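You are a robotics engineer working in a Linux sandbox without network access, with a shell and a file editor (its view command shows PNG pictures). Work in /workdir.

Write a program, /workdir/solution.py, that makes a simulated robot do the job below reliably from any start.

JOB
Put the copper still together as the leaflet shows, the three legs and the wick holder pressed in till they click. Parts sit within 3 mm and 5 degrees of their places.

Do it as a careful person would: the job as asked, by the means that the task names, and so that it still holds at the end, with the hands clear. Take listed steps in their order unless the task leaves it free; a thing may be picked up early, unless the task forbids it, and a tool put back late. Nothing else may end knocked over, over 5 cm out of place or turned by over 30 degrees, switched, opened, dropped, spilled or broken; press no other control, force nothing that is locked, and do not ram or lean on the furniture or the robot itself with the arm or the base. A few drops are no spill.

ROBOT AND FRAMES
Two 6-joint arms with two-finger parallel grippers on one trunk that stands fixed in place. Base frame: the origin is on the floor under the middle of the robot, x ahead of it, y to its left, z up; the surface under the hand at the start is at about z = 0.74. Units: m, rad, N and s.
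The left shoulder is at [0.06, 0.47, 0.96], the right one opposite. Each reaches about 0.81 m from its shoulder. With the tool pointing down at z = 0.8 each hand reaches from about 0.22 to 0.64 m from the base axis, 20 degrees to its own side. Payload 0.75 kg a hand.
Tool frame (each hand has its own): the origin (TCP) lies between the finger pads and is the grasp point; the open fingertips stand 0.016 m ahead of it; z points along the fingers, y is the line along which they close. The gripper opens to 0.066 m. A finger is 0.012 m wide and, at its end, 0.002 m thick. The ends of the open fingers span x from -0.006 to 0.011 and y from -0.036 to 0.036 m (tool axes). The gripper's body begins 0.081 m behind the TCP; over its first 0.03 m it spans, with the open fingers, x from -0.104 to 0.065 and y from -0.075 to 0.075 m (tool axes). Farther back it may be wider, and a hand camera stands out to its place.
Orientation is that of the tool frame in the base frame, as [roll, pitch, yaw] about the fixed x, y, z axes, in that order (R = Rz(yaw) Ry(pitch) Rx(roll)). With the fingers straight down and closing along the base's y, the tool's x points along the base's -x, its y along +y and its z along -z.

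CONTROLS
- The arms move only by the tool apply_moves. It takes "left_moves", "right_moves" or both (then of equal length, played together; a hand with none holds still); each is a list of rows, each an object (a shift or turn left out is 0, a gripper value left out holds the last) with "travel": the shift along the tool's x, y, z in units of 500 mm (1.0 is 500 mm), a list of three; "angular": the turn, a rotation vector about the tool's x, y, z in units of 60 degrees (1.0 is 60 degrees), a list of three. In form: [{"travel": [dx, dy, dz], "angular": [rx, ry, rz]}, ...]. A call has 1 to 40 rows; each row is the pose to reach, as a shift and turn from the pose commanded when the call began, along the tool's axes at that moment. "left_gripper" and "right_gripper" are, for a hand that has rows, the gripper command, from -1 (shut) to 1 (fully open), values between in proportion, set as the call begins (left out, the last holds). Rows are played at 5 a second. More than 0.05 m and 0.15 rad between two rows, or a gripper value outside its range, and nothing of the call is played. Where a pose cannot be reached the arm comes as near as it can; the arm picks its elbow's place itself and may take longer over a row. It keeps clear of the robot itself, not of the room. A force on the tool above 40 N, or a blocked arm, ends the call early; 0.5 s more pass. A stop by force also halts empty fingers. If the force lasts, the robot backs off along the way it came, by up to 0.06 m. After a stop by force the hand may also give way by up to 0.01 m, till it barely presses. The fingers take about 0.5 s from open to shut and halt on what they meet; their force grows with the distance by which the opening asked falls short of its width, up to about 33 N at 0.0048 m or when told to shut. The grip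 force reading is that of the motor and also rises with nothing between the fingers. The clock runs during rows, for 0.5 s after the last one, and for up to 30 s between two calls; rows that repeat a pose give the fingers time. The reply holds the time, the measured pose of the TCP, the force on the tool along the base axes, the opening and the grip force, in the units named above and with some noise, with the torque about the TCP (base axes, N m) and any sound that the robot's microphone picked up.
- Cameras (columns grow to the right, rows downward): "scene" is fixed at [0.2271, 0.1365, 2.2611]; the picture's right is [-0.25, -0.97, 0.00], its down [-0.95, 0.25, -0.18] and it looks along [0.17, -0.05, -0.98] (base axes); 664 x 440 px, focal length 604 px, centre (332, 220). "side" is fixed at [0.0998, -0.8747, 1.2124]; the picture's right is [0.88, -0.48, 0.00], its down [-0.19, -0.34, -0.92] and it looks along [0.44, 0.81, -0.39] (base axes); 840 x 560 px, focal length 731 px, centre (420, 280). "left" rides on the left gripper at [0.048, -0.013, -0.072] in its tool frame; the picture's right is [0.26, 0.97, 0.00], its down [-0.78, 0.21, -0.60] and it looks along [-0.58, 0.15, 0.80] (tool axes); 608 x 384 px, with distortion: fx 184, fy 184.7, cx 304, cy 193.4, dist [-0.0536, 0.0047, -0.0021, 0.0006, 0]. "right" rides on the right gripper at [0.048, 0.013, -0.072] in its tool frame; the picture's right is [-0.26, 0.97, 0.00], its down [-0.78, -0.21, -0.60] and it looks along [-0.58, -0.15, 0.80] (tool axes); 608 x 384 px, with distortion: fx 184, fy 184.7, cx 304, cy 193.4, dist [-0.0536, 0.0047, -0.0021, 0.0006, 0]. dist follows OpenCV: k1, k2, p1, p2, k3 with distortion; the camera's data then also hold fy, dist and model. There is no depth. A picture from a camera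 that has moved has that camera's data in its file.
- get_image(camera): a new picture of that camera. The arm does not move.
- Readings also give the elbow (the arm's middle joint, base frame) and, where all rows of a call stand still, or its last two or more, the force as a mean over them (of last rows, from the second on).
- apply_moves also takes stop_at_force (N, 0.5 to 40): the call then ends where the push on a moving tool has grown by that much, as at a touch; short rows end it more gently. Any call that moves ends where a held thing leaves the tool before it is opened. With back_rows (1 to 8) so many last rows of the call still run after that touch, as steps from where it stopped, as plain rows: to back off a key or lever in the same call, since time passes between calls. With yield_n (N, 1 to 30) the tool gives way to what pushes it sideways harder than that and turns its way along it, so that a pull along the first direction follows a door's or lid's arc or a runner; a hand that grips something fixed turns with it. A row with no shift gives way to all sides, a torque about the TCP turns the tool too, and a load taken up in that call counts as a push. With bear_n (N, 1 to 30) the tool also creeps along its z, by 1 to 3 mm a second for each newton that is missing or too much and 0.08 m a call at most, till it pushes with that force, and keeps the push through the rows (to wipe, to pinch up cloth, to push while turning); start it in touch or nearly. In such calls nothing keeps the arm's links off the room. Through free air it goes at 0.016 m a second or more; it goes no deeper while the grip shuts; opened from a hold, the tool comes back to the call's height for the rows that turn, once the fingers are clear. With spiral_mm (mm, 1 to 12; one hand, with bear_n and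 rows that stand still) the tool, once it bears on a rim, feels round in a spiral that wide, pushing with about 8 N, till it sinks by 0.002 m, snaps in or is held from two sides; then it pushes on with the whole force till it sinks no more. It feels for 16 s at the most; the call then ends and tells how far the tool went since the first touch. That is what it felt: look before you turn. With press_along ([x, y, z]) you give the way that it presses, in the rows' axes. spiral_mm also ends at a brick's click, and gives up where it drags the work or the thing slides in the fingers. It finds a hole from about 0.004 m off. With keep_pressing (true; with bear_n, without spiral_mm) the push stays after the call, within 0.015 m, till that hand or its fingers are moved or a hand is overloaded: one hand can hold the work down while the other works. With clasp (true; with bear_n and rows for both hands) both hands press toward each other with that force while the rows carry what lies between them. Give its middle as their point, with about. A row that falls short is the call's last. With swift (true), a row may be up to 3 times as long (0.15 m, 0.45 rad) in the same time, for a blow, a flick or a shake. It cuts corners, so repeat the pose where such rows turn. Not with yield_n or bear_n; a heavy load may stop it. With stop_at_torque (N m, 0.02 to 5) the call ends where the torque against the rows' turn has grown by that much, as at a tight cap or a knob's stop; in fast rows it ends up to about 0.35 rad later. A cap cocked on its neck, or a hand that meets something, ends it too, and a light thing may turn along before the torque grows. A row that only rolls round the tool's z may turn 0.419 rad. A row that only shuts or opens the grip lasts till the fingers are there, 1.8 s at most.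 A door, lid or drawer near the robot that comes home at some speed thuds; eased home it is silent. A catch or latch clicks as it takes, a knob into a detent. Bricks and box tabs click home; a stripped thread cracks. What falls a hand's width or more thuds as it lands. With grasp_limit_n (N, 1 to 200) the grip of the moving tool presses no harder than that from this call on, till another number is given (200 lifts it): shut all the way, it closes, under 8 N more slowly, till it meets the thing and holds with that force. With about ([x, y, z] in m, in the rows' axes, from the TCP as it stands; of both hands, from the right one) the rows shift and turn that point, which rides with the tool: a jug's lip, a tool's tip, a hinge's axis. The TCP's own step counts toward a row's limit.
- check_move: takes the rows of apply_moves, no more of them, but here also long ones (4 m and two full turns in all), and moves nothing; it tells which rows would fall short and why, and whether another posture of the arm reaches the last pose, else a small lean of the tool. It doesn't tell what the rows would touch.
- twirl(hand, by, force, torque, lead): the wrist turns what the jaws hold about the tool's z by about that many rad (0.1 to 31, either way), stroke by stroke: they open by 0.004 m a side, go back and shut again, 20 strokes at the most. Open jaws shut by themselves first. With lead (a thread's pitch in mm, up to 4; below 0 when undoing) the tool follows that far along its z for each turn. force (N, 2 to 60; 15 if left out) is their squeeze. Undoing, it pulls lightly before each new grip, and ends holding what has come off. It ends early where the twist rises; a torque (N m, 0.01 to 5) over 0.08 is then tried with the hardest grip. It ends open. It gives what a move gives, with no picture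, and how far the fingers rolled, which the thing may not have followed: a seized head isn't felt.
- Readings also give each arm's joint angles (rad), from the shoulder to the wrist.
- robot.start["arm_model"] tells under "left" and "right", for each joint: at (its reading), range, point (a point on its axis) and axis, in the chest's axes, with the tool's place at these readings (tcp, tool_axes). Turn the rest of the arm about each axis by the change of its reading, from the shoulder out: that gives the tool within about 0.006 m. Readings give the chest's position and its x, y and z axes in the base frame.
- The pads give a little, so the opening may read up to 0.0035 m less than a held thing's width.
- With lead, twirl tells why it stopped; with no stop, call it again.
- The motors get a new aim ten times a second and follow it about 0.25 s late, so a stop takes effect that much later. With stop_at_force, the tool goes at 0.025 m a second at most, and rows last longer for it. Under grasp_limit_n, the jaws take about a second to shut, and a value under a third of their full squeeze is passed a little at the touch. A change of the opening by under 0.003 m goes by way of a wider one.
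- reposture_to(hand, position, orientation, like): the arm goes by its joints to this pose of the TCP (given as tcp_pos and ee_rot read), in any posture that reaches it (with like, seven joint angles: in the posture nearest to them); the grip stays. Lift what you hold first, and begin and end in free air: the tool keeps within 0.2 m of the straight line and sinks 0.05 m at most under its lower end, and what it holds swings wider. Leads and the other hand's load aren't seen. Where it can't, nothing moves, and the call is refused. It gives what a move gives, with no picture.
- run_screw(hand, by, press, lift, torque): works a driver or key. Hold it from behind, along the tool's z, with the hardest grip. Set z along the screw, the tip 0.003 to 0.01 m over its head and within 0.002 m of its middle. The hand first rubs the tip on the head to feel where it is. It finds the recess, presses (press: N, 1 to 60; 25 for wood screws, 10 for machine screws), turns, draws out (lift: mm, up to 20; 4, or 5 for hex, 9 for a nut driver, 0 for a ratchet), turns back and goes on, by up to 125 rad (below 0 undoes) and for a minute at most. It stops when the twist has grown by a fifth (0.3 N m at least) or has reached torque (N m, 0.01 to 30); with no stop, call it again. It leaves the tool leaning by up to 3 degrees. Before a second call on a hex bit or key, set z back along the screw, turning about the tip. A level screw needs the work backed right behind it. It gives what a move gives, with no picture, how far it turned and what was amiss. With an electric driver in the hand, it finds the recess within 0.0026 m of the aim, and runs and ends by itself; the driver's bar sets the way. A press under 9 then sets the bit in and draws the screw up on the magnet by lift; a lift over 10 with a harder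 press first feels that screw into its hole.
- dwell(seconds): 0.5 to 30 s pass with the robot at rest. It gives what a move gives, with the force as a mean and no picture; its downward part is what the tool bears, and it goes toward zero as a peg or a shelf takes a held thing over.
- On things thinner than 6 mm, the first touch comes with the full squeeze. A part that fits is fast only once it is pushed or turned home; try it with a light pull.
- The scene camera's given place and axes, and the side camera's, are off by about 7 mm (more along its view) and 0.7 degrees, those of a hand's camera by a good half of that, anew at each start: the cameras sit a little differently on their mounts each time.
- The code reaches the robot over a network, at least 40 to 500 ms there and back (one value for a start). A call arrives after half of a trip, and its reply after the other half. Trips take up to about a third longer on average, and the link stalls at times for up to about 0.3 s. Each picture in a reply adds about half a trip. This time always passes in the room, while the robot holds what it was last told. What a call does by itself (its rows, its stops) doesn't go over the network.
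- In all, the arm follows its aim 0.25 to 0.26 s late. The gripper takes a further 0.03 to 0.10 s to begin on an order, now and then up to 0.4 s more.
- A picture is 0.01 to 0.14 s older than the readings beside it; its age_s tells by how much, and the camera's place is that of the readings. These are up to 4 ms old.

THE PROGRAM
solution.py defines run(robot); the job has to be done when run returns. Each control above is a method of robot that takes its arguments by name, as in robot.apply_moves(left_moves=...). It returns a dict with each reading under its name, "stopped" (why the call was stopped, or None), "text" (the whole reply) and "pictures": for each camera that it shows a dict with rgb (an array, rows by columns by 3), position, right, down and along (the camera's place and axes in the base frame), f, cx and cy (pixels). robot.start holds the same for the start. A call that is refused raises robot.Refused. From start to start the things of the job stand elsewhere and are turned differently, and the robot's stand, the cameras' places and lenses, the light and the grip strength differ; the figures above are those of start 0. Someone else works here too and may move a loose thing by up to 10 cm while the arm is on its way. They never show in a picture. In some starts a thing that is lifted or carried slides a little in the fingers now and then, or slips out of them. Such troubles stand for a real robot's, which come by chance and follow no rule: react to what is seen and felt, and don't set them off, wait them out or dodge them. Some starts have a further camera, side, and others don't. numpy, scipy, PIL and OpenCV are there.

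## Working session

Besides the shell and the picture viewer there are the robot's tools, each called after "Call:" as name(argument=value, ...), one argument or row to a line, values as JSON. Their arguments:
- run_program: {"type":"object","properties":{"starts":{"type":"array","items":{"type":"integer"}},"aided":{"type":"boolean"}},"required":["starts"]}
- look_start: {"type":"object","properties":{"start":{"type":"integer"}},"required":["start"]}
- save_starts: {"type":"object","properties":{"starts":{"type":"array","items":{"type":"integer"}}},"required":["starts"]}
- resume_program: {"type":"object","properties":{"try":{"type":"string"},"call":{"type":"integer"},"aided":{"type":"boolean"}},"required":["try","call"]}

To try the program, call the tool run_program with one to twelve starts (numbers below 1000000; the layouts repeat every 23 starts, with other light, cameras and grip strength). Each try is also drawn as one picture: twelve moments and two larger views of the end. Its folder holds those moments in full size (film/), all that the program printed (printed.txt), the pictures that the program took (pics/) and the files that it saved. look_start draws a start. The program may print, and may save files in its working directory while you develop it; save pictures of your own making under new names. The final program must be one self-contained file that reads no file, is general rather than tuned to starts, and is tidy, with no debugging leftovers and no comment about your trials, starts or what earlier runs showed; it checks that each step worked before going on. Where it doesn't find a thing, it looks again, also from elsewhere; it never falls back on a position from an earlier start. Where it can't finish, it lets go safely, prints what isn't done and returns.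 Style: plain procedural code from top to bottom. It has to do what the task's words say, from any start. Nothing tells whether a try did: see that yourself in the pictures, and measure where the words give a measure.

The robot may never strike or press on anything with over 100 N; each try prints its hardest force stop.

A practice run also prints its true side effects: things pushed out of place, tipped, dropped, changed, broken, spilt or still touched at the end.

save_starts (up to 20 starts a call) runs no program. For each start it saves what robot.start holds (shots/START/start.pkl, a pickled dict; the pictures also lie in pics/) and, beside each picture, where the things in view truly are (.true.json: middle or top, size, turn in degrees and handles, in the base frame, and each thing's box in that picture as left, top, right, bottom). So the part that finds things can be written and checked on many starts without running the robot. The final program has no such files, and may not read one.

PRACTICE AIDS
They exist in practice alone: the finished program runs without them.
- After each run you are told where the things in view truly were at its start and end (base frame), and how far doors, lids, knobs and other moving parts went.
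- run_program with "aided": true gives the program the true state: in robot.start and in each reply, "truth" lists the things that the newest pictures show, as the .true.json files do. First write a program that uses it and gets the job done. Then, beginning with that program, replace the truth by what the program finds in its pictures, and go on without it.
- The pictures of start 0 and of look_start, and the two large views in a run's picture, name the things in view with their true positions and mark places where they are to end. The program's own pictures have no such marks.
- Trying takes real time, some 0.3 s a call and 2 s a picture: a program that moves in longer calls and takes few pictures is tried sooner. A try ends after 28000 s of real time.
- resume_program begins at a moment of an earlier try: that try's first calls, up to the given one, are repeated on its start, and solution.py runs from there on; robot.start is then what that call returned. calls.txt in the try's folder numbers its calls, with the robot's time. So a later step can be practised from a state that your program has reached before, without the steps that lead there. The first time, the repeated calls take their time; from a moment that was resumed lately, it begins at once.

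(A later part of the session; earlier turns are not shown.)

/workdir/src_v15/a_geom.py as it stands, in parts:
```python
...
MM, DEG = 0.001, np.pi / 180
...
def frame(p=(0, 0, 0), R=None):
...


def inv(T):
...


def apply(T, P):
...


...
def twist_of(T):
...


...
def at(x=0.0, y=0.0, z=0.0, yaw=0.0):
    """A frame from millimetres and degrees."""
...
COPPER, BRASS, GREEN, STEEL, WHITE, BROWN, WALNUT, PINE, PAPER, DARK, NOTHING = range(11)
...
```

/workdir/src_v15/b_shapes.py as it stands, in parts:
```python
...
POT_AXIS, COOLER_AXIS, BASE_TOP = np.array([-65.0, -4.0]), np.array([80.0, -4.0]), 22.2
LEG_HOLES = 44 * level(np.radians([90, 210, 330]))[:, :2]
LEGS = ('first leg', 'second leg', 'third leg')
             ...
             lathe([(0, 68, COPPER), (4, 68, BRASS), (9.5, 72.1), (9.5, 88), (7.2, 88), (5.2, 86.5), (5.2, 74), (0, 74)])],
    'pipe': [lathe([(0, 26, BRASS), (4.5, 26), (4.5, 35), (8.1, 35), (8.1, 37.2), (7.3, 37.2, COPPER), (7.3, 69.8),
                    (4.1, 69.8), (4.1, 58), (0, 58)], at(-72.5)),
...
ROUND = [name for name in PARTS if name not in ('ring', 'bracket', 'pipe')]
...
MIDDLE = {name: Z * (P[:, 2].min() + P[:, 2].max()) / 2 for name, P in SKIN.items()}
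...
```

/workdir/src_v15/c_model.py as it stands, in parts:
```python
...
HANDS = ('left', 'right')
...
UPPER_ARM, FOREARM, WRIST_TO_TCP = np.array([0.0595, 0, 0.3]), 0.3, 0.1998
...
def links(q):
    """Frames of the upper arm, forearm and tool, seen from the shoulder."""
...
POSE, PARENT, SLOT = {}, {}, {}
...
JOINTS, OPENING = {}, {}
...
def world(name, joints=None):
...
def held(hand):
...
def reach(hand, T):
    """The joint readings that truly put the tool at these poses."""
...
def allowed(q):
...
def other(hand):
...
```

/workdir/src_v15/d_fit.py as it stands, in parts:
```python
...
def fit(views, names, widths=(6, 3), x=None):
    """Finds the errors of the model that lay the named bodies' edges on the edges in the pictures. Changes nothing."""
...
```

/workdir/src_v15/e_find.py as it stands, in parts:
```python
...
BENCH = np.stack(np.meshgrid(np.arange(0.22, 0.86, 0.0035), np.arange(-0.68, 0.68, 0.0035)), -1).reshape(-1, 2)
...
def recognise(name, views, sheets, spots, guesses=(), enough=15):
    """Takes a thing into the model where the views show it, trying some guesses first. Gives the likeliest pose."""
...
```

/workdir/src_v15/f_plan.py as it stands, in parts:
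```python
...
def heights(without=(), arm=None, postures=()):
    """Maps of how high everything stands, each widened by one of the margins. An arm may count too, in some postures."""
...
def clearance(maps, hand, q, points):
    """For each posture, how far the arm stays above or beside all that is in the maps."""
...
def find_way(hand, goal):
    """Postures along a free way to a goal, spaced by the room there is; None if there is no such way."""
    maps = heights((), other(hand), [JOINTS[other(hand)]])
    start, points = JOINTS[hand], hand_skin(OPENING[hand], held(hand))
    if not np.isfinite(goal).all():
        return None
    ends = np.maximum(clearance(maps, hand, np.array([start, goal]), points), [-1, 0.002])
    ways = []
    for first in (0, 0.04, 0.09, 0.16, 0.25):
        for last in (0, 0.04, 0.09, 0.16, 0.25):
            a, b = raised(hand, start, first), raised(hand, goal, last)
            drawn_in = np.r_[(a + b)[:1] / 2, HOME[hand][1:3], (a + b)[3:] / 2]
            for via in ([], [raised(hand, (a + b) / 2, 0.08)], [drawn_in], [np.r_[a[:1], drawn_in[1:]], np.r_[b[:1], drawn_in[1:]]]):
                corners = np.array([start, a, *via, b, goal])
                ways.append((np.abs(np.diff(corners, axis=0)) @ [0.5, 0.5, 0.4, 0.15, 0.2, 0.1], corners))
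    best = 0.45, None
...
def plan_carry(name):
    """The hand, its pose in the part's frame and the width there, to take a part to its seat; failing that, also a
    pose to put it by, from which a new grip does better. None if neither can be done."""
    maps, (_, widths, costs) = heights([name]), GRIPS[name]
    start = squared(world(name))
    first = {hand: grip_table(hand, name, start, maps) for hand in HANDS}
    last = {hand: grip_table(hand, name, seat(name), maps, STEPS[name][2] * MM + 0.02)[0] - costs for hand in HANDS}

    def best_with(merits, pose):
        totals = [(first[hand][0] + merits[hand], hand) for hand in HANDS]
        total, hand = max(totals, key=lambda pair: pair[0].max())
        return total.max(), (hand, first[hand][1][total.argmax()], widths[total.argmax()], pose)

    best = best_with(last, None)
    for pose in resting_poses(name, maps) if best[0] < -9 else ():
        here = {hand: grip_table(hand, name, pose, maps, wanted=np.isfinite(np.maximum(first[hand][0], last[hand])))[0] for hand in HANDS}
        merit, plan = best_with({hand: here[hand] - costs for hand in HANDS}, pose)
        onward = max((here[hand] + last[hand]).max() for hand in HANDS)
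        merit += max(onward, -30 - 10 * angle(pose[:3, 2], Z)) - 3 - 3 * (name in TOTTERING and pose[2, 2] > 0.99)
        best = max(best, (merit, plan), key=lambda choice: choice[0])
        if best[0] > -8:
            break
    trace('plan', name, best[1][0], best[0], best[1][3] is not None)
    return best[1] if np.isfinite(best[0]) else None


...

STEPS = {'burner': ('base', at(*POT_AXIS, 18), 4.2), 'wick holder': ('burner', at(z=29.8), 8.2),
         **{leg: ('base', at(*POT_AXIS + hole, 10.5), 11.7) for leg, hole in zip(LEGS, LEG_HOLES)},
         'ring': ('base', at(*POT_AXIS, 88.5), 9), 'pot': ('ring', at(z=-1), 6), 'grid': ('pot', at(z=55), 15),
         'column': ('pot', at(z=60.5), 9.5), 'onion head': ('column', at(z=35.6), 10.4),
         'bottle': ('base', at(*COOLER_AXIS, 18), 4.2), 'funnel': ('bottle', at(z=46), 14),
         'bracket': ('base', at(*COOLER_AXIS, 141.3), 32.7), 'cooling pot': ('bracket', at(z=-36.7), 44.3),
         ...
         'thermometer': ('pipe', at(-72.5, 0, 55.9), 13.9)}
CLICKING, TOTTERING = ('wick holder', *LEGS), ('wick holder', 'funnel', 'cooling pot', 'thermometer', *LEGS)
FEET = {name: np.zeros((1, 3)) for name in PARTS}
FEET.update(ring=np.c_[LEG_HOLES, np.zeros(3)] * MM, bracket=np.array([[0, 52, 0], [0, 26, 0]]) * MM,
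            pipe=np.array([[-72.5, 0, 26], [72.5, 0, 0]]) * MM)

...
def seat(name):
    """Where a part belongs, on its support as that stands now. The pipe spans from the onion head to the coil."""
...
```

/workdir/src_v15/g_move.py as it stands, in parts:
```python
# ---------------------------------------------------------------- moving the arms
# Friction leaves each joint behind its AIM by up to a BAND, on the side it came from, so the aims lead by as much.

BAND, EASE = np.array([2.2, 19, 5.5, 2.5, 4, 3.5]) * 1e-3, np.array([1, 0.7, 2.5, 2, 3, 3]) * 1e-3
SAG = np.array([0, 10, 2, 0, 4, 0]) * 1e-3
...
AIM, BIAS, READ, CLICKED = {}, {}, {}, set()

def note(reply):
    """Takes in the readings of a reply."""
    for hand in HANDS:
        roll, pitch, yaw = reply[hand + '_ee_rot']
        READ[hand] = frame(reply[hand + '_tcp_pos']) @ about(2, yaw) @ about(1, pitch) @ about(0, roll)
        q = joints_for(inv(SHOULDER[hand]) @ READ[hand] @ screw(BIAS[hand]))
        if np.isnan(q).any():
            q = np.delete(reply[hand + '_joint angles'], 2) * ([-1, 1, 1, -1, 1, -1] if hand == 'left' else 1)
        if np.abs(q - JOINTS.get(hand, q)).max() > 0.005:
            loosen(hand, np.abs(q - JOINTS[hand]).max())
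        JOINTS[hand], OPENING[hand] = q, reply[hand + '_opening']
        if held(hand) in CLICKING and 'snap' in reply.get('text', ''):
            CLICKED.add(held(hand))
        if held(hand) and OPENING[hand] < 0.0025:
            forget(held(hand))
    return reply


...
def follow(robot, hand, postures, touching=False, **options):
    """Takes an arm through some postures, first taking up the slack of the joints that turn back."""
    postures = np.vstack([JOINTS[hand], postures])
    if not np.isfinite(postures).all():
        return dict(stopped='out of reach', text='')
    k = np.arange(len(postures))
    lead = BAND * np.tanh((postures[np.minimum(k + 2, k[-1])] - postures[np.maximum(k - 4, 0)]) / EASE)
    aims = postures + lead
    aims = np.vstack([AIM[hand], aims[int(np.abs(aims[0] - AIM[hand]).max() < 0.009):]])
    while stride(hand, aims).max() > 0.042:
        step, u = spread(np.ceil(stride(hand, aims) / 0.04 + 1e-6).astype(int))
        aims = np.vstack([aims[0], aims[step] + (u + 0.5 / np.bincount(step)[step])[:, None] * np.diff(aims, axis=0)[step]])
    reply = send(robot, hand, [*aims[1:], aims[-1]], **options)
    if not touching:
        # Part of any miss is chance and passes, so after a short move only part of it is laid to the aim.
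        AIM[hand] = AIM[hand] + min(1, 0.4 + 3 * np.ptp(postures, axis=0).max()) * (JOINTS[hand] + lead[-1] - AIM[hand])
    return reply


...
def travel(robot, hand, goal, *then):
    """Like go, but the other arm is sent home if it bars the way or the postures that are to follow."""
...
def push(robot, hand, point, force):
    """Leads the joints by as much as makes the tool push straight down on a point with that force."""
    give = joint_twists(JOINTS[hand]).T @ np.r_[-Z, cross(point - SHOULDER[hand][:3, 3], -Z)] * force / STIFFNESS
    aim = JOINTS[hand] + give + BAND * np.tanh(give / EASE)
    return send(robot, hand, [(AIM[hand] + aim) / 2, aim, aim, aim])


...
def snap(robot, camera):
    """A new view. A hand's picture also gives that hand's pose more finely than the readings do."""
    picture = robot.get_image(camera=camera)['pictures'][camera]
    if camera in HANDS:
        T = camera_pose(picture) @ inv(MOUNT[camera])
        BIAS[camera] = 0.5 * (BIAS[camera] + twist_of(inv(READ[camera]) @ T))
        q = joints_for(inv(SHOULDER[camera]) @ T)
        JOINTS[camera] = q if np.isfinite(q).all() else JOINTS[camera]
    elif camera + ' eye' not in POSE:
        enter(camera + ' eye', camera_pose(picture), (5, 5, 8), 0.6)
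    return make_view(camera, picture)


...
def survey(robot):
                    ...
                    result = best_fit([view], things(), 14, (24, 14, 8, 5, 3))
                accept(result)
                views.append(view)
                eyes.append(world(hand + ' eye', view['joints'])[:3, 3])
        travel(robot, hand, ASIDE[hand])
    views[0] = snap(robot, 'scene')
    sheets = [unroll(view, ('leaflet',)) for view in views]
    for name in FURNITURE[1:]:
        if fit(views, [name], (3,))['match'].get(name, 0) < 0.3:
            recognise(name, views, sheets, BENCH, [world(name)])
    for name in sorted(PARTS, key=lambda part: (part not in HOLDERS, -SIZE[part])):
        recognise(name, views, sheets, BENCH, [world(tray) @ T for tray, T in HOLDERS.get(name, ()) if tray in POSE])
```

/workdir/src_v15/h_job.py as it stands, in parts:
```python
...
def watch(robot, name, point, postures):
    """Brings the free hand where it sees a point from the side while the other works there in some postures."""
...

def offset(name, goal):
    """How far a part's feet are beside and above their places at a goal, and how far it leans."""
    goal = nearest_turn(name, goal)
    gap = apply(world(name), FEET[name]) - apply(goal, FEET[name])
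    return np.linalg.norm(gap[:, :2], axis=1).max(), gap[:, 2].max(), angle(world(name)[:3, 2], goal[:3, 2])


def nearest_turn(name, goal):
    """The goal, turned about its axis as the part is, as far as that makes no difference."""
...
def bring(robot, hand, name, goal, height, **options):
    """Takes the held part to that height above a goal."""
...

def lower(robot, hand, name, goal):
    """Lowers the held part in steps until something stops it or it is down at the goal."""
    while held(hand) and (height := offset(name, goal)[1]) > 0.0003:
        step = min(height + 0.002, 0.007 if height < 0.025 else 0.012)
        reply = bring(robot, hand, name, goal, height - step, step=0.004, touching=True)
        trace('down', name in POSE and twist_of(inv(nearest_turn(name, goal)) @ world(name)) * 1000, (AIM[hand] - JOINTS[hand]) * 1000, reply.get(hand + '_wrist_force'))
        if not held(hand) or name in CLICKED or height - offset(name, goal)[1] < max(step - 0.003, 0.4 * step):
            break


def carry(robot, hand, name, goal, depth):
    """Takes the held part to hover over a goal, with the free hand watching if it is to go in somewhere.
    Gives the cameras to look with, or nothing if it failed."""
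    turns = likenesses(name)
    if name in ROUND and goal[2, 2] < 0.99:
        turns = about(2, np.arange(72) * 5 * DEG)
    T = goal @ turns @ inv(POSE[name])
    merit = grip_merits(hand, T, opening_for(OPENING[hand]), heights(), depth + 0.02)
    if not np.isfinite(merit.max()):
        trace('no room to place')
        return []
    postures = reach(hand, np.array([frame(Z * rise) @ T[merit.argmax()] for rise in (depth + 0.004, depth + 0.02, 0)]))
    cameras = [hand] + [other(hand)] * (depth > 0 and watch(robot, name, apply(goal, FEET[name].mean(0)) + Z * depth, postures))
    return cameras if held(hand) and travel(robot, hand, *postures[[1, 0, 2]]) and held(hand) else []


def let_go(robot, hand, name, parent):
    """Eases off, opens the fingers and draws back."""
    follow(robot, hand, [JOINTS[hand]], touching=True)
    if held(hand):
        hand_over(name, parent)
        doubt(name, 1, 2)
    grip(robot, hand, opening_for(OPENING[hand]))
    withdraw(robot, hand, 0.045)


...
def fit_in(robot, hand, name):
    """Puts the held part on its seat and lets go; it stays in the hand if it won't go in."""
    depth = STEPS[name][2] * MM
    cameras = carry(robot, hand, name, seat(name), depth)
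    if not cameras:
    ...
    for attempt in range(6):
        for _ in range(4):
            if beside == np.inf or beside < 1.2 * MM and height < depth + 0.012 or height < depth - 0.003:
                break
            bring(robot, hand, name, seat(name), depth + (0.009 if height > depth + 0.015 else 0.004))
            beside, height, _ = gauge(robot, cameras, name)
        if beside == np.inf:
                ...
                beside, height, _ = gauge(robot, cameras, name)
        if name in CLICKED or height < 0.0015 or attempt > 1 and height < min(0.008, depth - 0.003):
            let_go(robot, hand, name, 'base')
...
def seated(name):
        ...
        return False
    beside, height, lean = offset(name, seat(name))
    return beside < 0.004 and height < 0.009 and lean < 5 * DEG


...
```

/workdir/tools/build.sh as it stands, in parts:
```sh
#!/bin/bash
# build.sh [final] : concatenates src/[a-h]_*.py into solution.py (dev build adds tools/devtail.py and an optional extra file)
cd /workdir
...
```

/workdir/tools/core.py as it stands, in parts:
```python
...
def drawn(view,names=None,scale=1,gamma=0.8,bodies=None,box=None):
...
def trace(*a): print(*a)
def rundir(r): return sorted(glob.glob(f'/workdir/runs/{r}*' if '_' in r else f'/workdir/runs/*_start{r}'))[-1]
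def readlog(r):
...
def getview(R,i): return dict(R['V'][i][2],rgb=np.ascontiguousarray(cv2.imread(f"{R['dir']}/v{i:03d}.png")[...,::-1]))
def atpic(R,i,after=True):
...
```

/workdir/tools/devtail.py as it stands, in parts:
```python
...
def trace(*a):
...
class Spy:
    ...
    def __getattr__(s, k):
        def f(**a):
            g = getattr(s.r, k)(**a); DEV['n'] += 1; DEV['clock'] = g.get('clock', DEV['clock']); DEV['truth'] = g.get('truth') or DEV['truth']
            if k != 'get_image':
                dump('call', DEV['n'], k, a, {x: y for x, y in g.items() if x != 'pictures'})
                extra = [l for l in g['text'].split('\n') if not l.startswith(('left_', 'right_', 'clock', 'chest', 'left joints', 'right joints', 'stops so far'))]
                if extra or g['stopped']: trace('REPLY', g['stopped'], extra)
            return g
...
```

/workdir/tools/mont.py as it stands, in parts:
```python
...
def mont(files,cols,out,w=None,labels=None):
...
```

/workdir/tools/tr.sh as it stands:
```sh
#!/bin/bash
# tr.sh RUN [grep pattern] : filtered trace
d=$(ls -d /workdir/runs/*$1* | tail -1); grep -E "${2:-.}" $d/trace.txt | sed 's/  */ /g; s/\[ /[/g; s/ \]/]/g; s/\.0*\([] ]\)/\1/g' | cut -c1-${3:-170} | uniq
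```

```bash
cd /workdir; cat > tools/sub.py <<'EOF'
def sub(path, old, new, count=1):
    path='/workdir/'+path; s=open(path).read(); assert old in s, (path, old); open(path,'w').write(s.replace(old,new,count))
def between(path, a, b, new):
    path='/workdir/'+path; s=open(path).read(); i=s.index(a); j=s.index(b,i+1) if b else len(s); open(path,'w').write(s[:i]+new+s[j:])
EOF
cd tools; python3 - <<'EOF'
from sub import *
sub('src/b_shapes.py', "[(0, 26, BRASS), (4.5, 26), (4.5, 35), (8.1, 35), (8.1, 37.2), (7.3, 37.2, COPPER)", "[(0, 27.7, BRASS), (4.5, 27.7), (4.5, 37.4), (8.1, 37.4), (8.1, 39.6), (7.3, 39.6, COPPER)")
between('src/f_plan.py', "STEPS = {", "CLICKING, TOTTERING", """STEPS = {'burner': ('base', at(*POT_AXIS, 16.8), 5.4), 'wick holder': ('burner', at(z=30), 8),
         **{leg: ('base', at(*POT_AXIS + hole, 11), 11.2) for leg, hole in zip(LEGS, LEG_HOLES)},
         'ring': ('base', at(*POT_AXIS, 89.2), 9), 'pot': ('ring', at(z=-2.7), 7.7), 'grid': ('pot', at(z=54.4), 15.6),
         'column': ('pot', at(z=60), 10), 'onion head': ('column', at(z=35.4), 10.6),
         'bottle': ('base', at(*COOLER_AXIS, 17), 5.2), 'funnel': ('bottle', at(z=46.5), 13.5),
         'bracket': ('base', at(*COOLER_AXIS, 140.6), 33.4), 'cooling pot': ('bracket', at(z=-36.3), 43.9),
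         'coil': ('cooling pot', at(z=14.4), 63.6), 'pipe': ('coil', at(-72.5, 0, 78.5), 9.5),
         'thermometer': ('pipe', at(-72.5, 0, 56.1), 13.7)}
""")
sub('src/f_plan.py', "[[-72.5, 0, 26], [72.5, 0, 0]]", "[[-72.5, 0, 27.7], [72.5, 0, 0]]")
sub('src/f_plan.py', """    ends = np.maximum(clearance(maps, hand, np.array([start, goal]), points), [-1, 0.002])
""", """    cramped = min(0.002, clearance(heights(), hand, start[None], points)[0])
    ends = np.maximum(clearance(maps, hand, np.array([start, goal]), points), [cramped, 0.002])
""")
# friction
sub('src/g_move.py', "# Friction leaves each joint behind its AIM by up to a BAND, on the side it came from, so the aims lead by as much.", "# Friction leaves each joint behind its AIM by some slack, on the side it came from, so the aims lead by as much.")
sub('src/g_move.py', "BAND, EASE = np.array([2.2, 19, 5.5, 2.5, 4, 3.5]) * 1e-3,", "BAND, EASE = np.array([2.2, 3.5, 5.3, 3, 3.7, 3.3]) * 1e-3,")
sub('src/g_move.py', '''def note(reply):
    """Takes in the readings of a reply."""
''', '''def slack(q):
    """How far friction holds each joint back; the shoulder's grows with the arm's reach."""
    out = np.linalg.norm(apply(links(q)[1], Z * FOREARM)[..., :2], axis=-1, keepdims=True)
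    return BAND + 0.034 * out * np.eye(6)[1]


def listen(reply):
    if 'snap' in reply.get('text', ''):
        CLICKED.update(name for name in map(held, HANDS) if name in CLICKING)
    return reply


def note(reply):
    """Takes in the readings of a reply."""
    listen(reply)
''')
sub('src/g_move.py', """        if held(hand) in CLICKING and 'snap' in reply.get('text', ''):
            CLICKED.add(held(hand))
""", "")
sub('src/g_move.py', "lead = BAND * np.tanh((postures", "lead = slack(postures) * np.tanh((postures")
sub('src/g_move.py', "give + BAND * np.tanh(give / EASE)", "give + slack(JOINTS[hand]) * np.tanh(give / EASE)")
sub('src/g_move.py', "picture = robot.get_image(camera=camera)['pictures'][camera]", "picture = listen(robot.get_image(camera=camera))['pictures'][camera]")
sub('src/g_move.py', """        if fit(views, [name], (3,))['match'].get(name, 0) < 0.3:
            recognise(name, views, sheets, BENCH, [world(name)])
""", """        guesses = [world(name) @ at(x, y) for x, y in ((0, 0), (9, 0), (-9, 0), (0, 9), (0, -9))]
        recognise(name, views, sheets, BENCH, guesses)
""")
between('src/h_job.py', "def lower(", "def carry(", '''def lower(robot, hand, name, goal):
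    """Lowers the held part in steps until something stops it or it is down at the goal."""
    while held(hand) and (height := offset(name, goal)[1]) > 0.0005:
        step = min(height + 0.002, 0.011 if 0.015 < height < STEPS[name][2] * MM - 0.003 else 0.007)
        reply = bring(robot, hand, name, goal, height - step, step=0.004, touching=True)
        trace('down', name in POSE and twist_of(inv(nearest_turn(name, goal)) @ world(name)) * 1000, (AIM[hand] - JOINTS[hand]) * 1000, reply.get(hand + '_wrist_force'))
        if not held(hand) or name in CLICKED or height - offset(name, goal)[1] < 0.45 * step:
            break


''')
between('src/h_job.py', "    postures = reach(hand, np.array([frame(Z * rise)", "def let_go(", '''    rises = depth + 0.022, depth + 0.004, 0, 0.055
    postures = reach(hand, np.array([frame(Z * rise) @ T[merit.argmax()] for rise in rises]))
    postures = postures[allowed(postures)]
    if not travel(robot, hand, *postures) or not held(hand):
        return []
    return [hand] + [other(hand)] * (depth > 0 and watch(robot, name, apply(goal, FEET[name].mean(0)) + Z * depth, postures[1:]))


''')
sub('src/h_job.py', "depth + 0.02)\n    if not np.isfinite(merit.max())", "depth + 0.022)\n    if not np.isfinite(merit.max())")
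sub('src/f_plan.py', "STEPS[name][2] * MM + 0.02)[0]", "STEPS[name][2] * MM + 0.022)[0]")
sub('src/h_job.py', """        for _ in range(4):
            if beside == np.inf or beside < 1.2 * MM and height < depth + 0.012 or height < depth - 0.003:
                break
            bring(robot, hand, name, seat(name), depth + (0.009 if height > depth + 0.015 else 0.004))
""", """        for near in np.array([1.1, 1.2, 1.5, 1.8]) * MM:
            if beside == np.inf or beside < near and height < depth + 0.013 or height < depth - 0.003:
                break
            bring(robot, hand, name, seat(name), max(depth + 0.005, height - 0.012))
""")
sub('src/h_job.py', "if name in CLICKED or height < 0.0015 or attempt > 1 and height < min(0.008, depth - 0.003):", "if name in CLICKED or height < (0.0015 if attempt < 2 else 0.003):")
sub('src/h_job.py', '''def offset(name, goal):
    """How far a part's feet are beside and above their places at a goal, and how far it leans."""
    goal = nearest_turn(name, goal)
    gap = apply(world(name), FEET[name]) - apply(goal, FEET[name])
''', '''def offset(name, goal, up=0):
    """How far a part's feet, or points up from them, are beside and above their places at a goal, and how far it leans."""
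    goal = nearest_turn(name, goal)
    gap = apply(world(name), FEET[name] + up) - apply(goal, FEET[name] + up)
''')
sub('src/h_job.py', """    beside, height, lean = offset(name, seat(name))
    return beside < 0.004 and height < 0.009 and lean < 5 * DEG""", """    beside, height, lean = offset(name, seat(name), MIDDLE[name] * (name in ROUND))
    return beside < 0.0035 and height < 0.003 and lean < 5 * DEG""")
sub('tools/devtail.py', "            if k != 'get_image':\n", "            if k == 'get_image' and 'heard' in g['text']: trace('REPLY pic', [l for l in g['text'].split('\\n') if 'heard' in l])\n            if k != 'get_image':\n")
sub('tools/devtail.py', "trace('REPLY', g['stopped'], extra)", "trace('REPLY', extra)")
EOF
cd ..; tools/build.sh; python3 tools/truth.py | cut -c1-200 | head -30
```

```text
1805 solution.py
catch bottle [0.036, 0.036, 0.06] 1
    0:590,-433,758 y3 T90 | 1:575,-435,770 y-135 | 2:693,-181,770 y160 | 3:481,-142,778 y113 | 4:310,-237,778 y98 | 5:269,-273,758 y94 T90 | 6:299,37,770 y-19 | 7:358,-379,778 y167 | 8:541,-212,778 y-
cooler bracket [0.072, 0.099, 0.03] 1
    0:343,123,755 y-58 | 1:312,-163,763 y-85 | 2:356,-64,760 y29 T6 | 3:275,-147,759 y-179 T9 | 4:356,2,755 y-114 | 5:362,-26,755 y-15 | 6:393,-153,763 y-112 | 7:294,-267,761 y24 T12 | 8:296,-226,761 
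cooling coil [0.051, 0.051, 0.088] 1
    0:357,-23,784 y-49 | 1:677,-335,784 y131 | 2:339,-287,792 y-109 | 3:338,-255,792 y-129 | 4:359,-405,788 y-160 T12 | 5:409,-149,792 y174 | 6:441,-394,789 y7 T16 | 7:394,-180,784 y-88 | 8:418,-269,7
cooling pot [0.066, 0.066, 0.078] 1
    0:506,-231,787 y141 | 1:384,-411,779 y61 | 2:509,-361,779 y74 | 3:672,-252,779 y8 | 4:677,-215,779 y76 | 5:549,-376,779 y136 | 6:346,-385,787 y78 | 7:519,-512,779 y63 | 8:310,-370,787 y-118 | 9:45
copper pot [0.084, 0.084, 0.07] 1
    0:327,292,783 y-165 | 1:391,258,783 y157 | 2:325,330,783 y-78 | 3:335,45,775 y122 | 4:334,277,783 y42 | 5:502,319,783 y-3 | 6:363,170,775 y147 | 7:365,39,775 y-146 | 8:341,192,783 y-3 | 9:389,135,
herb column [0.057, 0.057, 0.046] 1
    0:507,246,771 y-96 | 1:520,243,771 y148 | 2:344,126,763 y15 | 3:499,222,770 y93 T19 | 4:442,253,771 y102 | 5:374,192,763 y10 | 6:391,-9,763 y-42 | 7:335,-94,763 y-105 | 8:696,278,763 y-18 | 9:517,
herb grid [0.05, 0.05, 0.026] 1
    0:712,417,753 y160 | 1:533,409,761 y-169 | 2:398,223,753 y95 | 3:356,169,753 y-63 | 4:330,158,753 y-164 | 5:729,471,753 y-115 | 6:756,331,753 y-31 | 7:695,364,753 y-68 | 8:524,245,761 y-95 | 9:640
onion head [0.063, 0.063, 0.053] 1
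    0:368,-402,771 y-87 T11 | 1:520,-206,774 y103 | 2:502,-131,774 y-89 | 3:454,-446,766 y-154 | 4:414,-169,774 y-122 | 5:386,95,766 y98 | 6:505,-157,774 y-85 | 7:413,-543,766 y173 | 8:506,-512,766 y1
porcelain funnel [0.038, 0.038, 0.036] 1
    0:325,-145,766 y175 | 1:481,-375,766 y-34 | 2:416,-372,758 y67 | 3:415,-266,766 y126 | 4:443,-401,758 y82 | 5:441,-289,766 y44 | 6:535,-430,758 y95 | 7:539,-311,766 y177 | 8:555,-143,758 y-143 | 9
pot ring [0.108, 0.106, 0.005] 1
    0:368,410,759 y-91 | 1:375,412,759 y-90 | 2:375,462,759 y-90 | 3:375,412,759 y-90 | 4:357,428,759 y-90 | 5:375,462,759 y-90 | 6:382,415,759 y-89 | 7:381,323,759 y-92 | 8:375,362,759 y-90 | 9:367,4
spirit burner [0.048, 0.048, 0.038] 1
    0:506,468,767 y143 | 1:279,301,759 y-145 | 2:693,371,759 y-41 | 3:698,476,759 y-173 | 4:711,327,759 y87 | 5:544,556,762 y59 T9 | 6:419,289,767 y-63 | 7:496,294,767 y117 | 8:492,426,767 y-86 | 9:29
stand leg0 [0.016, 0.016, 0.087] 1
    0:584,439,793 y-91 | 1:590,445,793 y-90 | 2:590,495,793 y-90 | 3:590,445,793 y-90 | 4:572,461,793 y-90 | 5:590,495,793 y-90 | 6:597,452,793 y-89 | 7:597,349,793 y-92 | 8:590,395,793 y-90 | 9:581,4
still base [0.27, 0.132, 0.174] 1
    0:532,51,827 y-87 | 1:409,48,827 y-45 | 2:547,89,827 y-77 | 3:482,42,827 y-89 | 4:538,29,827 y-91 | 5:537,96,827 y-87 | 6:541,78,827 y-93 | 7:522,-70,827 y-88 | 8:473,13,827 y22 | 9:545,35,827 y-9
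swan neck pipe [0.162, 0.017, 0.07] 1
    0:584,-260,787 y-91 | 1:584,-256,787 y-92 | 2:583,-218,787 y-89 | 3:595,-255,787 y-90 | 4:595,-255,787 y-90 | 5:595,-205,787 y-90 | 6:593,-238,787 y-85 | 7:595,-355,787 y-90 | 8:595,-305,787 y-90 
thermometer [0.03, 0.03, 0.023] 1
    0:366,508,751 y-19 | 1:754,358,751 y-80 | 2:399,557,751 y34 | 3:295,315,751 y-29 | 4:530,475,759 y97 | 5:430,302,759 y-92 | 6:282,395,751 y-104 | 7:518,111,751 y29 | 8:407,445,751 y-88 | 9:427,323
```

Call:
run_program(
  starts=[1,5,9,12,14,19],
  aided=true,
)

```text
start 1: the program ran to its end; ended at 316 s after 100 calls; force stops 0; side effects: none; picture: runs/016_start1/film.png
truly, at the start (base frame, m): still base middle [0.409, 0.048, 0.827], turned -45.0 degrees; spirit burner middle [0.279, 0.301, 0.759], turned -145.0 degrees; pot ring middle [0.375, 0.412, 0.759], turned -90.0 degrees; copper pot middle [0.391, 0.258, 0.783], turned 157.0 degrees; herb grid middle [0.533, 0.409, 0.761], turned -169.0 degrees; herb column middle [0.52, 0.243, 0.771], turned 148.0 degrees; onion head middle [0.52, -0.206, 0.774], turned 103.0 degrees; catch bottle middle [0.575, -0.435, 0.77], turned -135.0 degrees; porcelain funnel middle [0.481, -0.375, 0.766], turned -34.0 degrees; cooler bracket middle [0.312, -0.163, 0.763], turned -85.0 degrees; cooling pot middle [0.384, -0.411, 0.779], turned 61.0 degrees; cooling coil middle [0.677, -0.335, 0.784], turned 131.0 degrees; swan neck pipe middle [0.584, -0.256, 0.787], turned -92.0 degrees; thermometer middle [0.754, 0.358, 0.751], turned -80.0 degrees; wick holder middle [0.643, 0.294, 0.752], turned 89.0 degrees; stand leg middle [0.59, 0.445, 0.793], turned -90.0 degrees
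truly, at the end (base frame, m): still base middle [0.409, 0.048, 0.827], turned -45.0 degrees; spirit burner middle [0.361, 0.091, 0.777], turned 169.0 degrees; pot ring middle [0.375, 0.412, 0.759], turned -90.0 degrees; copper pot middle [0.391, 0.258, 0.783], turned 157.0 degrees; herb grid middle [0.533, 0.409, 0.761], turned -169.0 degrees; herb column middle [0.52, 0.243, 0.771], turned 148.0 degrees; onion head middle [0.52, -0.206, 0.774], turned 103.0 degrees; catch bottle middle [0.575, -0.435, 0.77], turned -135.0 degrees; porcelain funnel middle [0.481, -0.375, 0.766], turned -34.0 degrees; cooler bracket middle [0.312, -0.163, 0.763], turned -85.0 degrees; cooling pot middle [0.384, -0.411, 0.779], turned 61.0 degrees; cooling coil middle [0.677, -0.335, 0.784], turned 131.0 degrees; swan neck pipe middle [0.584, -0.256, 0.787], turned -92.0 degrees; thermometer middle [0.754, 0.358, 0.751], turned -80.0 degrees; wick holder middle [0.643, 0.294, 0.752], turned 89.0 degrees; stand leg middle [0.59, 0.445, 0.793], turned -90.0 degrees
Not done: the wick holder and the parts after it.
calls 100 pics 47 cpu 157 wall 546 mem 322

start 5: the program ran to its end; ended at 1574 s after 753 calls; force stops 0; side effects: none; picture: runs/016_start5/film.png
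truly, at the start (base frame, m): still base middle [0.537, 0.096, 0.827], turned -87.0 degrees; spirit burner middle [0.544, 0.556, 0.762], turned 59.0 degrees; pot ring middle [0.375, 0.462, 0.759], turned -90.0 degrees; copper pot middle [0.502, 0.319, 0.783], turned -3.0 degrees; herb grid middle [0.729, 0.471, 0.753], turned -115.0 degrees; herb column middle [0.374, 0.192, 0.763], turned 10.0 degrees; onion head middle [0.386, 0.095, 0.766], turned 98.0 degrees; catch bottle middle [0.269, -0.273, 0.758], turned 94.0 degrees; porcelain funnel middle [0.441, -0.289, 0.766], turned 44.0 degrees; cooler bracket middle [0.362, -0.026, 0.755], turned -15.0 degrees; cooling pot middle [0.549, -0.376, 0.779], turned 136.0 degrees; cooling coil middle [0.409, -0.149, 0.792], turned 174.0 degrees; swan neck pipe middle [0.595, -0.205, 0.787], turned -90.0 degrees; thermometer middle [0.43, 0.302, 0.759], turned -92.0 degrees; wick holder middle [0.285, 0.208, 0.754], turned 114.0 degrees; stand leg middle [0.59, 0.495, 0.793], turned -90.0 degrees
truly, at the end (base frame, m): still base middle [0.536, 0.095, 0.827], turned -88.0 degrees; spirit burner middle [0.53, 0.161, 0.777], turned 42.0 degrees; pot ring middle [0.53, 0.16, 0.833], turned -88.0 degrees; copper pot middle [0.531, 0.16, 0.862], turned -11.0 degrees; herb grid middle [0.531, 0.16, 0.894], turned 156.0 degrees; herb column middle [0.531, 0.159, 0.91], turned 32.0 degrees; onion head middle [0.531, 0.159, 0.95], turned 111.0 degrees; catch bottle middle [0.535, 0.015, 0.788], turned -97.0 degrees; porcelain funnel middle [0.535, 0.014, 0.822], turned 178.0 degrees; cooler bracket middle [0.548, 0.016, 0.896], turned -88.0 degrees; cooling pot middle [0.535, 0.015, 0.884], turned -130.0 degrees; cooling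 coil middle [0.535, 0.015, 0.903], turned -174.0 degrees; swan neck pipe middle [0.655, 0.066, 0.748], turned -92.0 degrees; thermometer middle [0.43, 0.302, 0.759], turned -92.0 degrees; wick holder middle [0.53, 0.161, 0.803], turned 137.0 degrees; stand leg middle [0.509, 0.121, 0.796], turned -119.0 degrees
Not done: the pipe and the parts after it.
calls 753 pics 328 cpu 440 wall 2185 mem 370

start 9: the program ran to its end; ended at 598 s after 187 calls; force stops 0; side effects: none; picture: runs/016_start9/film.png
truly, at the start (base frame, m): still base middle [0.545, 0.035, 0.827], turned -93.0 degrees; spirit burner middle [0.29, 0.323, 0.765], turned -85.0 degrees; pot ring middle [0.367, 0.418, 0.759], turned -90.0 degrees; copper pot middle [0.389, 0.135, 0.775], turned -31.0 degrees; herb grid middle [0.64, 0.39, 0.757], turned 179.0 degrees; herb column middle [0.517, 0.25, 0.771], turned 89.0 degrees; onion head middle [0.688, -0.261, 0.766], turned 40.0 degrees; catch bottle middle [0.278, -0.155, 0.77], turned -148.0 degrees; porcelain funnel middle [0.337, -0.35, 0.766], turned -5.0 degrees; cooler bracket middle [0.373, -0.003, 0.755], turned 140.0 degrees; cooling pot middle [0.454, -0.441, 0.779], turned -70.0 degrees; cooling coil middle [0.354, -0.188, 0.792], turned -41.0 degrees; swan neck pipe middle [0.595, -0.255, 0.787], turned -90.0 degrees; thermometer middle [0.427, 0.323, 0.759], turned -149.0 degrees; wick holder middle [0.503, 0.401, 0.762], turned -10.0 degrees; stand leg middle [0.581, 0.453, 0.793], turned -90.0 degrees
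truly, at the end (base frame, m): still base middle [0.545, 0.035, 0.827], turned -93.0 degrees; spirit burner middle [0.29, 0.323, 0.765], turned -85.0 degrees; pot ring middle [0.367, 0.418, 0.759], turned -90.0 degrees; copper pot middle [0.389, 0.135, 0.775], turned -31.0 degrees; herb grid middle [0.64, 0.39, 0.757], turned 179.0 degrees; herb column middle [0.517, 0.25, 0.771], turned 89.0 degrees; onion head middle [0.688, -0.261, 0.766], turned 40.0 degrees; catch bottle middle [0.278, -0.155, 0.77], turned -148.0 degrees; porcelain funnel middle [0.337, -0.35, 0.766], turned -5.0 degrees; cooler bracket middle [0.373, -0.003, 0.755], turned 140.0 degrees; cooling pot middle [0.454, -0.441, 0.779], turned -70.0 degrees; cooling coil middle [0.354, -0.188, 0.792], turned -41.0 degrees; swan neck pipe middle [0.595, -0.255, 0.787], turned -90.0 degrees; thermometer middle [0.427, 0.323, 0.759], turned -149.0 degrees; wick holder middle [0.503, 0.401, 0.762], turned -10.0 degrees; stand leg middle [0.581, 0.453, 0.793], turned -90.0 degrees
Not done: the burner and the parts after it.
calls 187 pics 88 cpu 243 wall 841 mem 391

start 12: the program ran to its end; ended at 672 s after 221 calls; force stops 0; side effects: none; picture: runs/016_start12/film.png
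truly, at the start (base frame, m): still base middle [0.457, -0.006, 0.827], turned 42.0 degrees; spirit burner middle [0.493, 0.425, 0.767], turned 71.0 degrees; pot ring middle [0.375, 0.362, 0.759], turned -90.0 degrees; copper pot middle [0.32, 0.216, 0.783], turned -67.0 degrees; herb grid middle [0.753, 0.388, 0.753], turned 60.0 degrees; herb column middle [0.532, 0.199, 0.771], turned 8.0 degrees; onion head middle [0.325, -0.396, 0.774], turned -94.0 degrees; catch bottle middle [0.656, -0.248, 0.77], turned 135.0 degrees; porcelain funnel middle [0.534, -0.482, 0.758], turned -113.0 degrees; cooler bracket middle [0.315, -0.255, 0.766], turned 82.0 degrees; cooling pot middle [0.448, -0.457, 0.779], turned 173.0 degrees; cooling coil middle [0.518, -0.266, 0.792], turned -93.0 degrees; swan neck pipe middle [0.595, -0.305, 0.787], turned -90.0 degrees; thermometer middle [0.689, 0.283, 0.751], turned -163.0 degrees; wick holder middle [0.644, 0.196, 0.751], turned -35.0 degrees; stand leg middle [0.59, 0.395, 0.793], turned -90.0 degrees
truly, at the end (base frame, m): still base middle [0.457, -0.006, 0.827], turned 42.0 degrees; spirit burner middle [0.493, 0.425, 0.767], turned 71.0 degrees; pot ring middle [0.375, 0.362, 0.759], turned -90.0 degrees; copper pot middle [0.32, 0.216, 0.783], turned -67.0 degrees; herb grid middle [0.753, 0.388, 0.753], turned 60.0 degrees; herb column middle [0.532, 0.199, 0.771], turned 8.0 degrees; onion head middle [0.325, -0.396, 0.774], turned -94.0 degrees; catch bottle middle [0.656, -0.248, 0.77], turned 135.0 degrees; porcelain funnel middle [0.534, -0.482, 0.758], turned -113.0 degrees; cooler bracket middle [0.315, -0.255, 0.766], turned 82.0 degrees; cooling pot middle [0.448, -0.457, 0.779], turned 173.0 degrees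; cooling coil middle [0.518, -0.266, 0.792], turned -93.0 degrees; swan neck pipe middle [0.595, -0.305, 0.787], turned -90.0 degrees; thermometer middle [0.689, 0.283, 0.751], turned -163.0 degrees; wick holder middle [0.644, 0.196, 0.751], turned -35.0 degrees; stand leg middle [0.59, 0.395, 0.793], turned -90.0 degrees
Not done: the burner and the parts after it.
calls 221 pics 104 cpu 319 wall 959 mem 391

start 14: the program ran to its end; ended at 379 s after 140 calls; force stops 0; side effects: none; picture: runs/016_start14/film.png
truly, at the start (base frame, m): still base middle [0.527, -0.003, 0.827], turned 115.0 degrees; spirit burner middle [0.435, 0.199, 0.767], turned 160.0 degrees; pot ring middle [0.355, 0.36, 0.759], turned -90.0 degrees; copper pot middle [0.335, 0.036, 0.775], turned 162.0 degrees; herb grid middle [0.673, 0.291, 0.753], turned 80.0 degrees; herb column middle [0.317, 0.228, 0.771], turned 76.0 degrees; onion head middle [0.468, -0.238, 0.774], turned 126.0 degrees; catch bottle middle [0.326, -0.477, 0.758], turned 3.0 degrees; porcelain funnel middle [0.369, -0.058, 0.758], turned 91.0 degrees; cooler bracket middle [0.311, -0.208, 0.764], turned 87.0 degrees; cooling pot middle [0.497, -0.458, 0.779], turned 50.0 degrees; cooling coil middle [0.748, -0.259, 0.784], turned 176.0 degrees; swan neck pipe middle [0.595, -0.305, 0.787], turned -90.0 degrees; thermometer middle [0.705, 0.367, 0.751], turned 2.0 degrees; wick holder middle [0.613, 0.334, 0.754], turned -126.0 degrees; stand leg middle [0.57, 0.393, 0.793], turned -90.0 degrees
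truly, at the end (base frame, m): still base middle [0.527, -0.003, 0.827], turned 115.0 degrees; spirit burner middle [0.559, -0.06, 0.777], turned 85.0 degrees; pot ring middle [0.355, 0.36, 0.759], turned -90.0 degrees; copper pot middle [0.335, 0.036, 0.775], turned 162.0 degrees; herb grid middle [0.673, 0.291, 0.753], turned 80.0 degrees; herb column middle [0.317, 0.228, 0.771], turned 76.0 degrees; onion head middle [0.468, -0.238, 0.774], turned 126.0 degrees; catch bottle middle [0.326, -0.477, 0.758], turned 3.0 degrees; porcelain funnel middle [0.369, -0.058, 0.758], turned 91.0 degrees; cooler bracket middle [0.311, -0.208, 0.764], turned 87.0 degrees; cooling pot middle [0.497, -0.458, 0.779], turned 50.0 degrees; cooling coil middle [0.748, -0.259, 0.784], turned 176.0 degrees; swan neck pipe middle [0.595, -0.305, 0.787], turned -90.0 degrees; thermometer middle [0.705, 0.367, 0.751], turned 2.0 degrees; wick holder middle [0.613, 0.334, 0.754], turned -126.0 degrees; stand leg middle [0.57, 0.393, 0.793], turned -90.0 degrees
Not done: the wick holder and the parts after it.
calls 140 pics 60 cpu 216 wall 700 mem 368

start 19: the program ran to its end; ended at 1471 s after 787 calls; force stops 0; side effects: none; picture: runs/016_start19/film.png
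truly, at the start (base frame, m): still base middle [0.534, 0.035, 0.827], turned -96.0 degrees; spirit burner middle [0.512, 0.477, 0.767], turned 43.0 degrees; pot ring middle [0.383, 0.43, 0.759], turned -93.0 degrees; copper pot middle [0.31, 0.302, 0.783], turned 164.0 degrees; herb grid middle [0.472, 0.277, 0.761], turned 44.0 degrees; herb column middle [0.395, 0.144, 0.763], turned -81.0 degrees; onion head middle [0.319, 0.052, 0.766], turned -65.0 degrees; catch bottle middle [0.659, -0.192, 0.77], turned 14.0 degrees; porcelain funnel middle [0.38, -0.297, 0.766], turned 153.0 degrees; cooler bracket middle [0.37, -0.071, 0.755], turned -57.0 degrees; cooling pot middle [0.508, -0.276, 0.787], turned -173.0 degrees; cooling coil middle [0.327, -0.396, 0.789], turned -41.0 degrees; swan neck pipe middle [0.595, -0.255, 0.787], turned -90.0 degrees; thermometer middle [0.573, 0.226, 0.752], turned -176.0 degrees; wick holder middle [0.676, 0.331, 0.754], turned 167.0 degrees; stand leg middle [0.599, 0.45, 0.793], turned -93.0 degrees
truly, at the end (base frame, m): still base middle [0.534, 0.035, 0.827], turned -96.0 degrees; spirit burner middle [0.537, 0.101, 0.777], turned 7.0 degrees; pot ring middle [0.536, 0.101, 0.833], turned -96.0 degrees; copper pot middle [0.536, 0.102, 0.862], turned -172.0 degrees; herb grid middle [0.536, 0.101, 0.894], turned -1.0 degrees; herb column middle [0.536, 0.101, 0.91], turned -76.0 degrees; onion head middle [0.536, 0.102, 0.95], turned -18.0 degrees; catch bottle middle [0.522, -0.043, 0.788], turned 59.0 degrees; porcelain funnel middle [0.523, -0.042, 0.822], turned -142.0 degrees; cooler bracket middle [0.536, -0.045, 0.896], turned -96.0 degrees; cooling pot middle [0.523, -0.044, 0.884], turned 162.0 degrees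; cooling coil middle [0.523, -0.043, 0.903], turned 62.0 degrees; swan neck pipe middle [0.529, 0.029, 0.973], turned -95.0 degrees; thermometer middle [0.573, 0.226, 0.751], turned -176.0 degrees; wick holder middle [0.536, 0.101, 0.802], turned 61.0 degrees; stand leg middle [0.511, 0.065, 0.796], turned -135.0 degrees
Not done: the thermometer and the parts after it.
calls 787 pics 353 cpu 394 wall 2103 mem 383
```

```bash
cd /workdir; for s in 1 9 12 14; do echo == $s; tools/tr.sh 016_start$s/ . 120 | grep -v -E "tour|down|check|wider|push" | awk '!(/recognise/ && $NF>0.45 && $(NF-1)>30)' | tail -32; done
```

```text
== 1
== 9
== 12
== 14grep: /workdir/runs/016_start1/v047.png/trace.txt: Not a directory
grep: /workdir/runs/016_start9/v088.png/trace.txt: Not a directory
grep: /workdir/runs/016_start12/v104.png/trace.txt: Not a directory
grep: /workdir/runs/016_start14/v060.png/trace.txt: Not a directory
```

```bash
cd /workdir; sed -i 's#/workdir/runs/\*$1\*#/workdir/runs/*$1#' tools/tr.sh; sed -i "s#f'/workdir/runs/{r}\*' if#f'/workdir/runs/{r}' if#" tools/core.py; for s in 1 9 12 14; do echo == $s; tools/tr.sh 016_start$s . 120 | grep -v -E "tour|down|check|wider|push" | awk '!(/recognise/ && $NF>0.45 && $(NF-1)>30)' | tail -26; done
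```

```text
== 1
[34 p16 106s] recognise thermometer 20 0.52
[34 p16 106s] recognise wick holder 15 0.33
[34 p16 106s] STEP burner
[34 p16 106s] plan burner left -2.51 False
[36 p17 140s] pick burner 0.57 [-2 0.9 46.5 1.6 1.1 1.5]
[38 p18 143s] pick burner 0.59 [-1.1 -1 23.8 3 -1 -2.5]
[40 p19 145s] pick burner 0.59 [-0.2 -0.1 -0.6 1.1 -3.7 -5.1]
[42 p19 148s] shut 46.5 20.8
[44 p20 150s] lifted 46.5 0.61 [-0.2 -0 -0.4 -2.5 -3.7 -0]
[66 p32 180s] PLACED burner 0.57 -0.42 0.53 [-65.5 -4.2 16.4] [-65.5 -4.2 16.4]
[66 p32 180s] review wick holder 2
[77 p37 216s] recognise wick holder 0 0
[98 p47 277s] recognise wick holder 25 0.49
[98 p47 277s] STEP wick holder
[98 p47 277s] plan wick holder left -inf False
[98 p47 277s] STEP wick holder
[98 p47 277s] plan wick holder left -inf False
[98 p47 277s] STEP wick holder
[98 p47 277s] plan wick holder left -inf False
== 9
[34 p16 112s] recognise left tray -75 0.12
[34 p16 112s] recognise ring 0 0
[34 p16 112s] recognise first leg 0 0
[34 p16 112s] recognise second leg 0 0
[34 p16 112s] recognise third leg 0 0
[34 p16 112s] recognise burner 0 0
[34 p16 112s] recognise grid 0 0
[34 p16 112s] recognise thermometer 0 0
[34 p16 112s] recognise wick holder 0 0
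[34 p16 112s] STEP burner
[42 p20 158s] recognise burner 0 0
[63 p30 231s] recognise burner 0 0
[84 p40 291s] recognise burner 0 0
[84 p40 291s] STEP burner
[93 p44 310s] recognise burner 0 0
[114 p54 379s] recognise burner 0 0
[134 p64 434s] recognise burner 0 0
[134 p64 434s] STEP burner
[143 p68 458s] recognise burner 0 0
[164 p78 530s] recognise burner 0 0
[185 p88 589s] recognise burner 0 0
== 12
[69 p32 239s] recognise left tray 7 0.31
[69 p32 239s] recognise pipe 92 0.45
[69 p32 239s] recognise ring 42 0.4
[69 p32 239s] recognise first leg 2 0.3
[69 p32 239s] recognise second leg 2 0.3
[69 p32 239s] recognise third leg 2 0.3
[69 p32 239s] recognise pot 44 0.41
[69 p32 239s] recognise column 67 0.42
[69 p32 239s] recognise bottle 60 0.39
[69 p32 239s] recognise burner 1 0.23
[69 p32 239s] recognise grid 13 0.28
[69 p32 239s] recognise funnel 4 0.21
[69 p32 239s] recognise thermometer 9 0.26
[69 p32 239s] recognise wick holder 13 0.26
[69 p32 239s] STEP burner
[78 p36 287s] recognise burner 1 0.24
[99 p46 344s] recognise burner 0 0.3
[120 p56 399s] recognise burner 9 0.34
[120 p56 399s] STEP burner
[128 p60 421s] recognise burner 3 0.26
[149 p70 478s] recognise burner 2 0.31
[169 p80 532s] recognise burner 11 0.37
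[169 p80 532s] STEP burner
[178 p84 553s] recognise burner 0 0
[199 p94 607s] recognise burner 1 0.31
[219 p104 662s] recognise burner 11 0.38
== 14
[42 p19 145s] shut 47 27.3
[44 p20 148s] lifted 47 0.54 [0 0.1 -0.4 -1.5 3.4 0.6]
[54 p22 171s] STEP burner
[54 p22 171s] plan burner right -3.56 False
[57 p23 184s] pick burner 0.5 [18.4 -3.7 42.7 15.9 -8.9 -3.4]
[59 p24 186s] pick burner 0.48 [7.9 1.3 23.4 -3.9 3 2.5]
[61 p25 188s] pick burner 0.5 [-0.9 0.6 0.1 0.1 0.2 2.4]
[63 p25 191s] shut 46.8 27.0
[65 p26 193s] lifted 46.8 0.53 [0.7 -0 -0.1 -2.1 -1.4 0.8]
[80 p34 215s] PLACED burner 1.22 2.85 5.69 [-64.2 -4.9 19.6] [-64.2 -4.9 19.6]
[80 p34 215s] STEP burner
[80 p34 215s] plan burner right -3.67 False
[82 p35 220s] pick burner 0.62 [23.1 0.2 46.5 -6.2 1.9 0.4]
[84 p36 222s] pick burner 0.56 [9.3 -0.1 22 2.1 -1.4 -2.2]
[86 p37 224s] pick burner 0.51 [-0.6 -0.7 -0.4 8.9 -1 3.4]
[88 p37 227s] shut 46.9 26.6
[90 p38 229s] lifted 46.9 0.46 [0.1 -0.1 -0.2 10.5 1.1 -3.8]
[107 p46 247s] PLACED burner 0.77 -0.15 0.26 [-64.6 -4.7 16.6] [-64.6 -4.7 16.6]
[107 p46 247s] STEP wick holder
[117 p50 282s] recognise wick holder 0 0
[138 p60 341s] recognise wick holder 23 0.45
[138 p60 341s] plan wick holder left -inf False
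[138 p60 341s] STEP wick holder
[138 p60 341s] plan wick holder left -inf False
[138 p60 341s] STEP wick holder
[138 p60 341s] plan wick holder left -inf False
```

```bash
cd /workdir; export OPENBLAS_NUM_THREADS=1; for s in 9 12; do tools/tr.sh 016_start$s "tour|recognise base" 150 | sed "s/'//g" | head -12; done; python3 - <<'EOF'
import sys; sys.path.insert(0,'tools')
from core import *
ims=[];lab=[]
for r,ids in (('016_start9',(1,2,4)),('016_start12',(1,2,4))):
    R=readlog(r)
    for i in ids: ims.append(drawn(atpic(R,i) if i>1 else (atpic(R,2,False),getview(R,1))[1]));lab.append(f'{r} {i}')
mont(ims,3,'v/a.png',608,lab)
EOF
```

```text
[5 p2 26s] tour left {base: 0.44, leaflet: 0.21, left tray: 0.19, right tray: 0.61}
[7 p3 32s] tour left {base: 0.63, leaflet: 0.15, left tray: 0.24, right tray: 0.68}
[9 p4 40s] tour left {base: 0.73, leaflet: 0.07}
[11 p5 48s] tour left {leaflet: 0.06, right tray: 0.41}
[13 p6 51s] tour left {base: 0.45, leaflet: 0.13, left tray: 0.17}
[15 p7 57s] tour left {base: 0.59, leaflet: 0.15, left tray: 0.26, right tray: 0.48}
[17 p8 62s] tour left {base: 0.59, leaflet: 0.08, left tray: 0.22, right tray: 0.65}
[20 p9 75s] tour right {base: 0.56, leaflet: 0.09, left tray: 0.09, right tray: 0.74}
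[22 p10 81s] tour right {base: 0.63, left tray: 0.2, right tray: 0.63}
[24 p11 87s] tour right {left tray: 0.15, right tray: 0.66}
[26 p12 93s] tour right {base: 0.57, left tray: 0.18, right tray: 0.66}
[28 p13 96s] tour right {base: 0.54, left tray: 0.16, right tray: 0.61}
[5 p2 25s] tour left {base: 0.48, leaflet: 0.45, left tray: 0.3, right tray: 0.34}
[7 p3 32s] tour left {base: 0.29, leaflet: 0.34, left tray: 0.22, right tray: 0.02}
[9 p4 41s] recognise base 20 0.72
[24 p11 85s] recognise base 40 0.39
[26 p12 102s] tour left {base: 0.28, leaflet: 0.21, left tray: 0.32}
[28 p13 107s] tour left {base: 0.33, leaflet: 0.3, left tray: 0.21}
[30 p14 111s] tour left {leaflet: 0.18, left tray: 0.27}
[32 p15 116s] tour left {base: 0.22, leaflet: 0.38, left tray: 0.2, right tray: 0.08}
[35 p16 125s] recognise base 20 0.72
[50 p23 168s] recognise base 45 0.4
[52 p24 186s] tour left {base: 0.34, leaflet: 0.3, left tray: 0.52, right tray: 0.16}
[55 p25 200s] tour right {base: 0.67, leaflet: 0.28, left tray: 0.29, right tray: 0.47}
```

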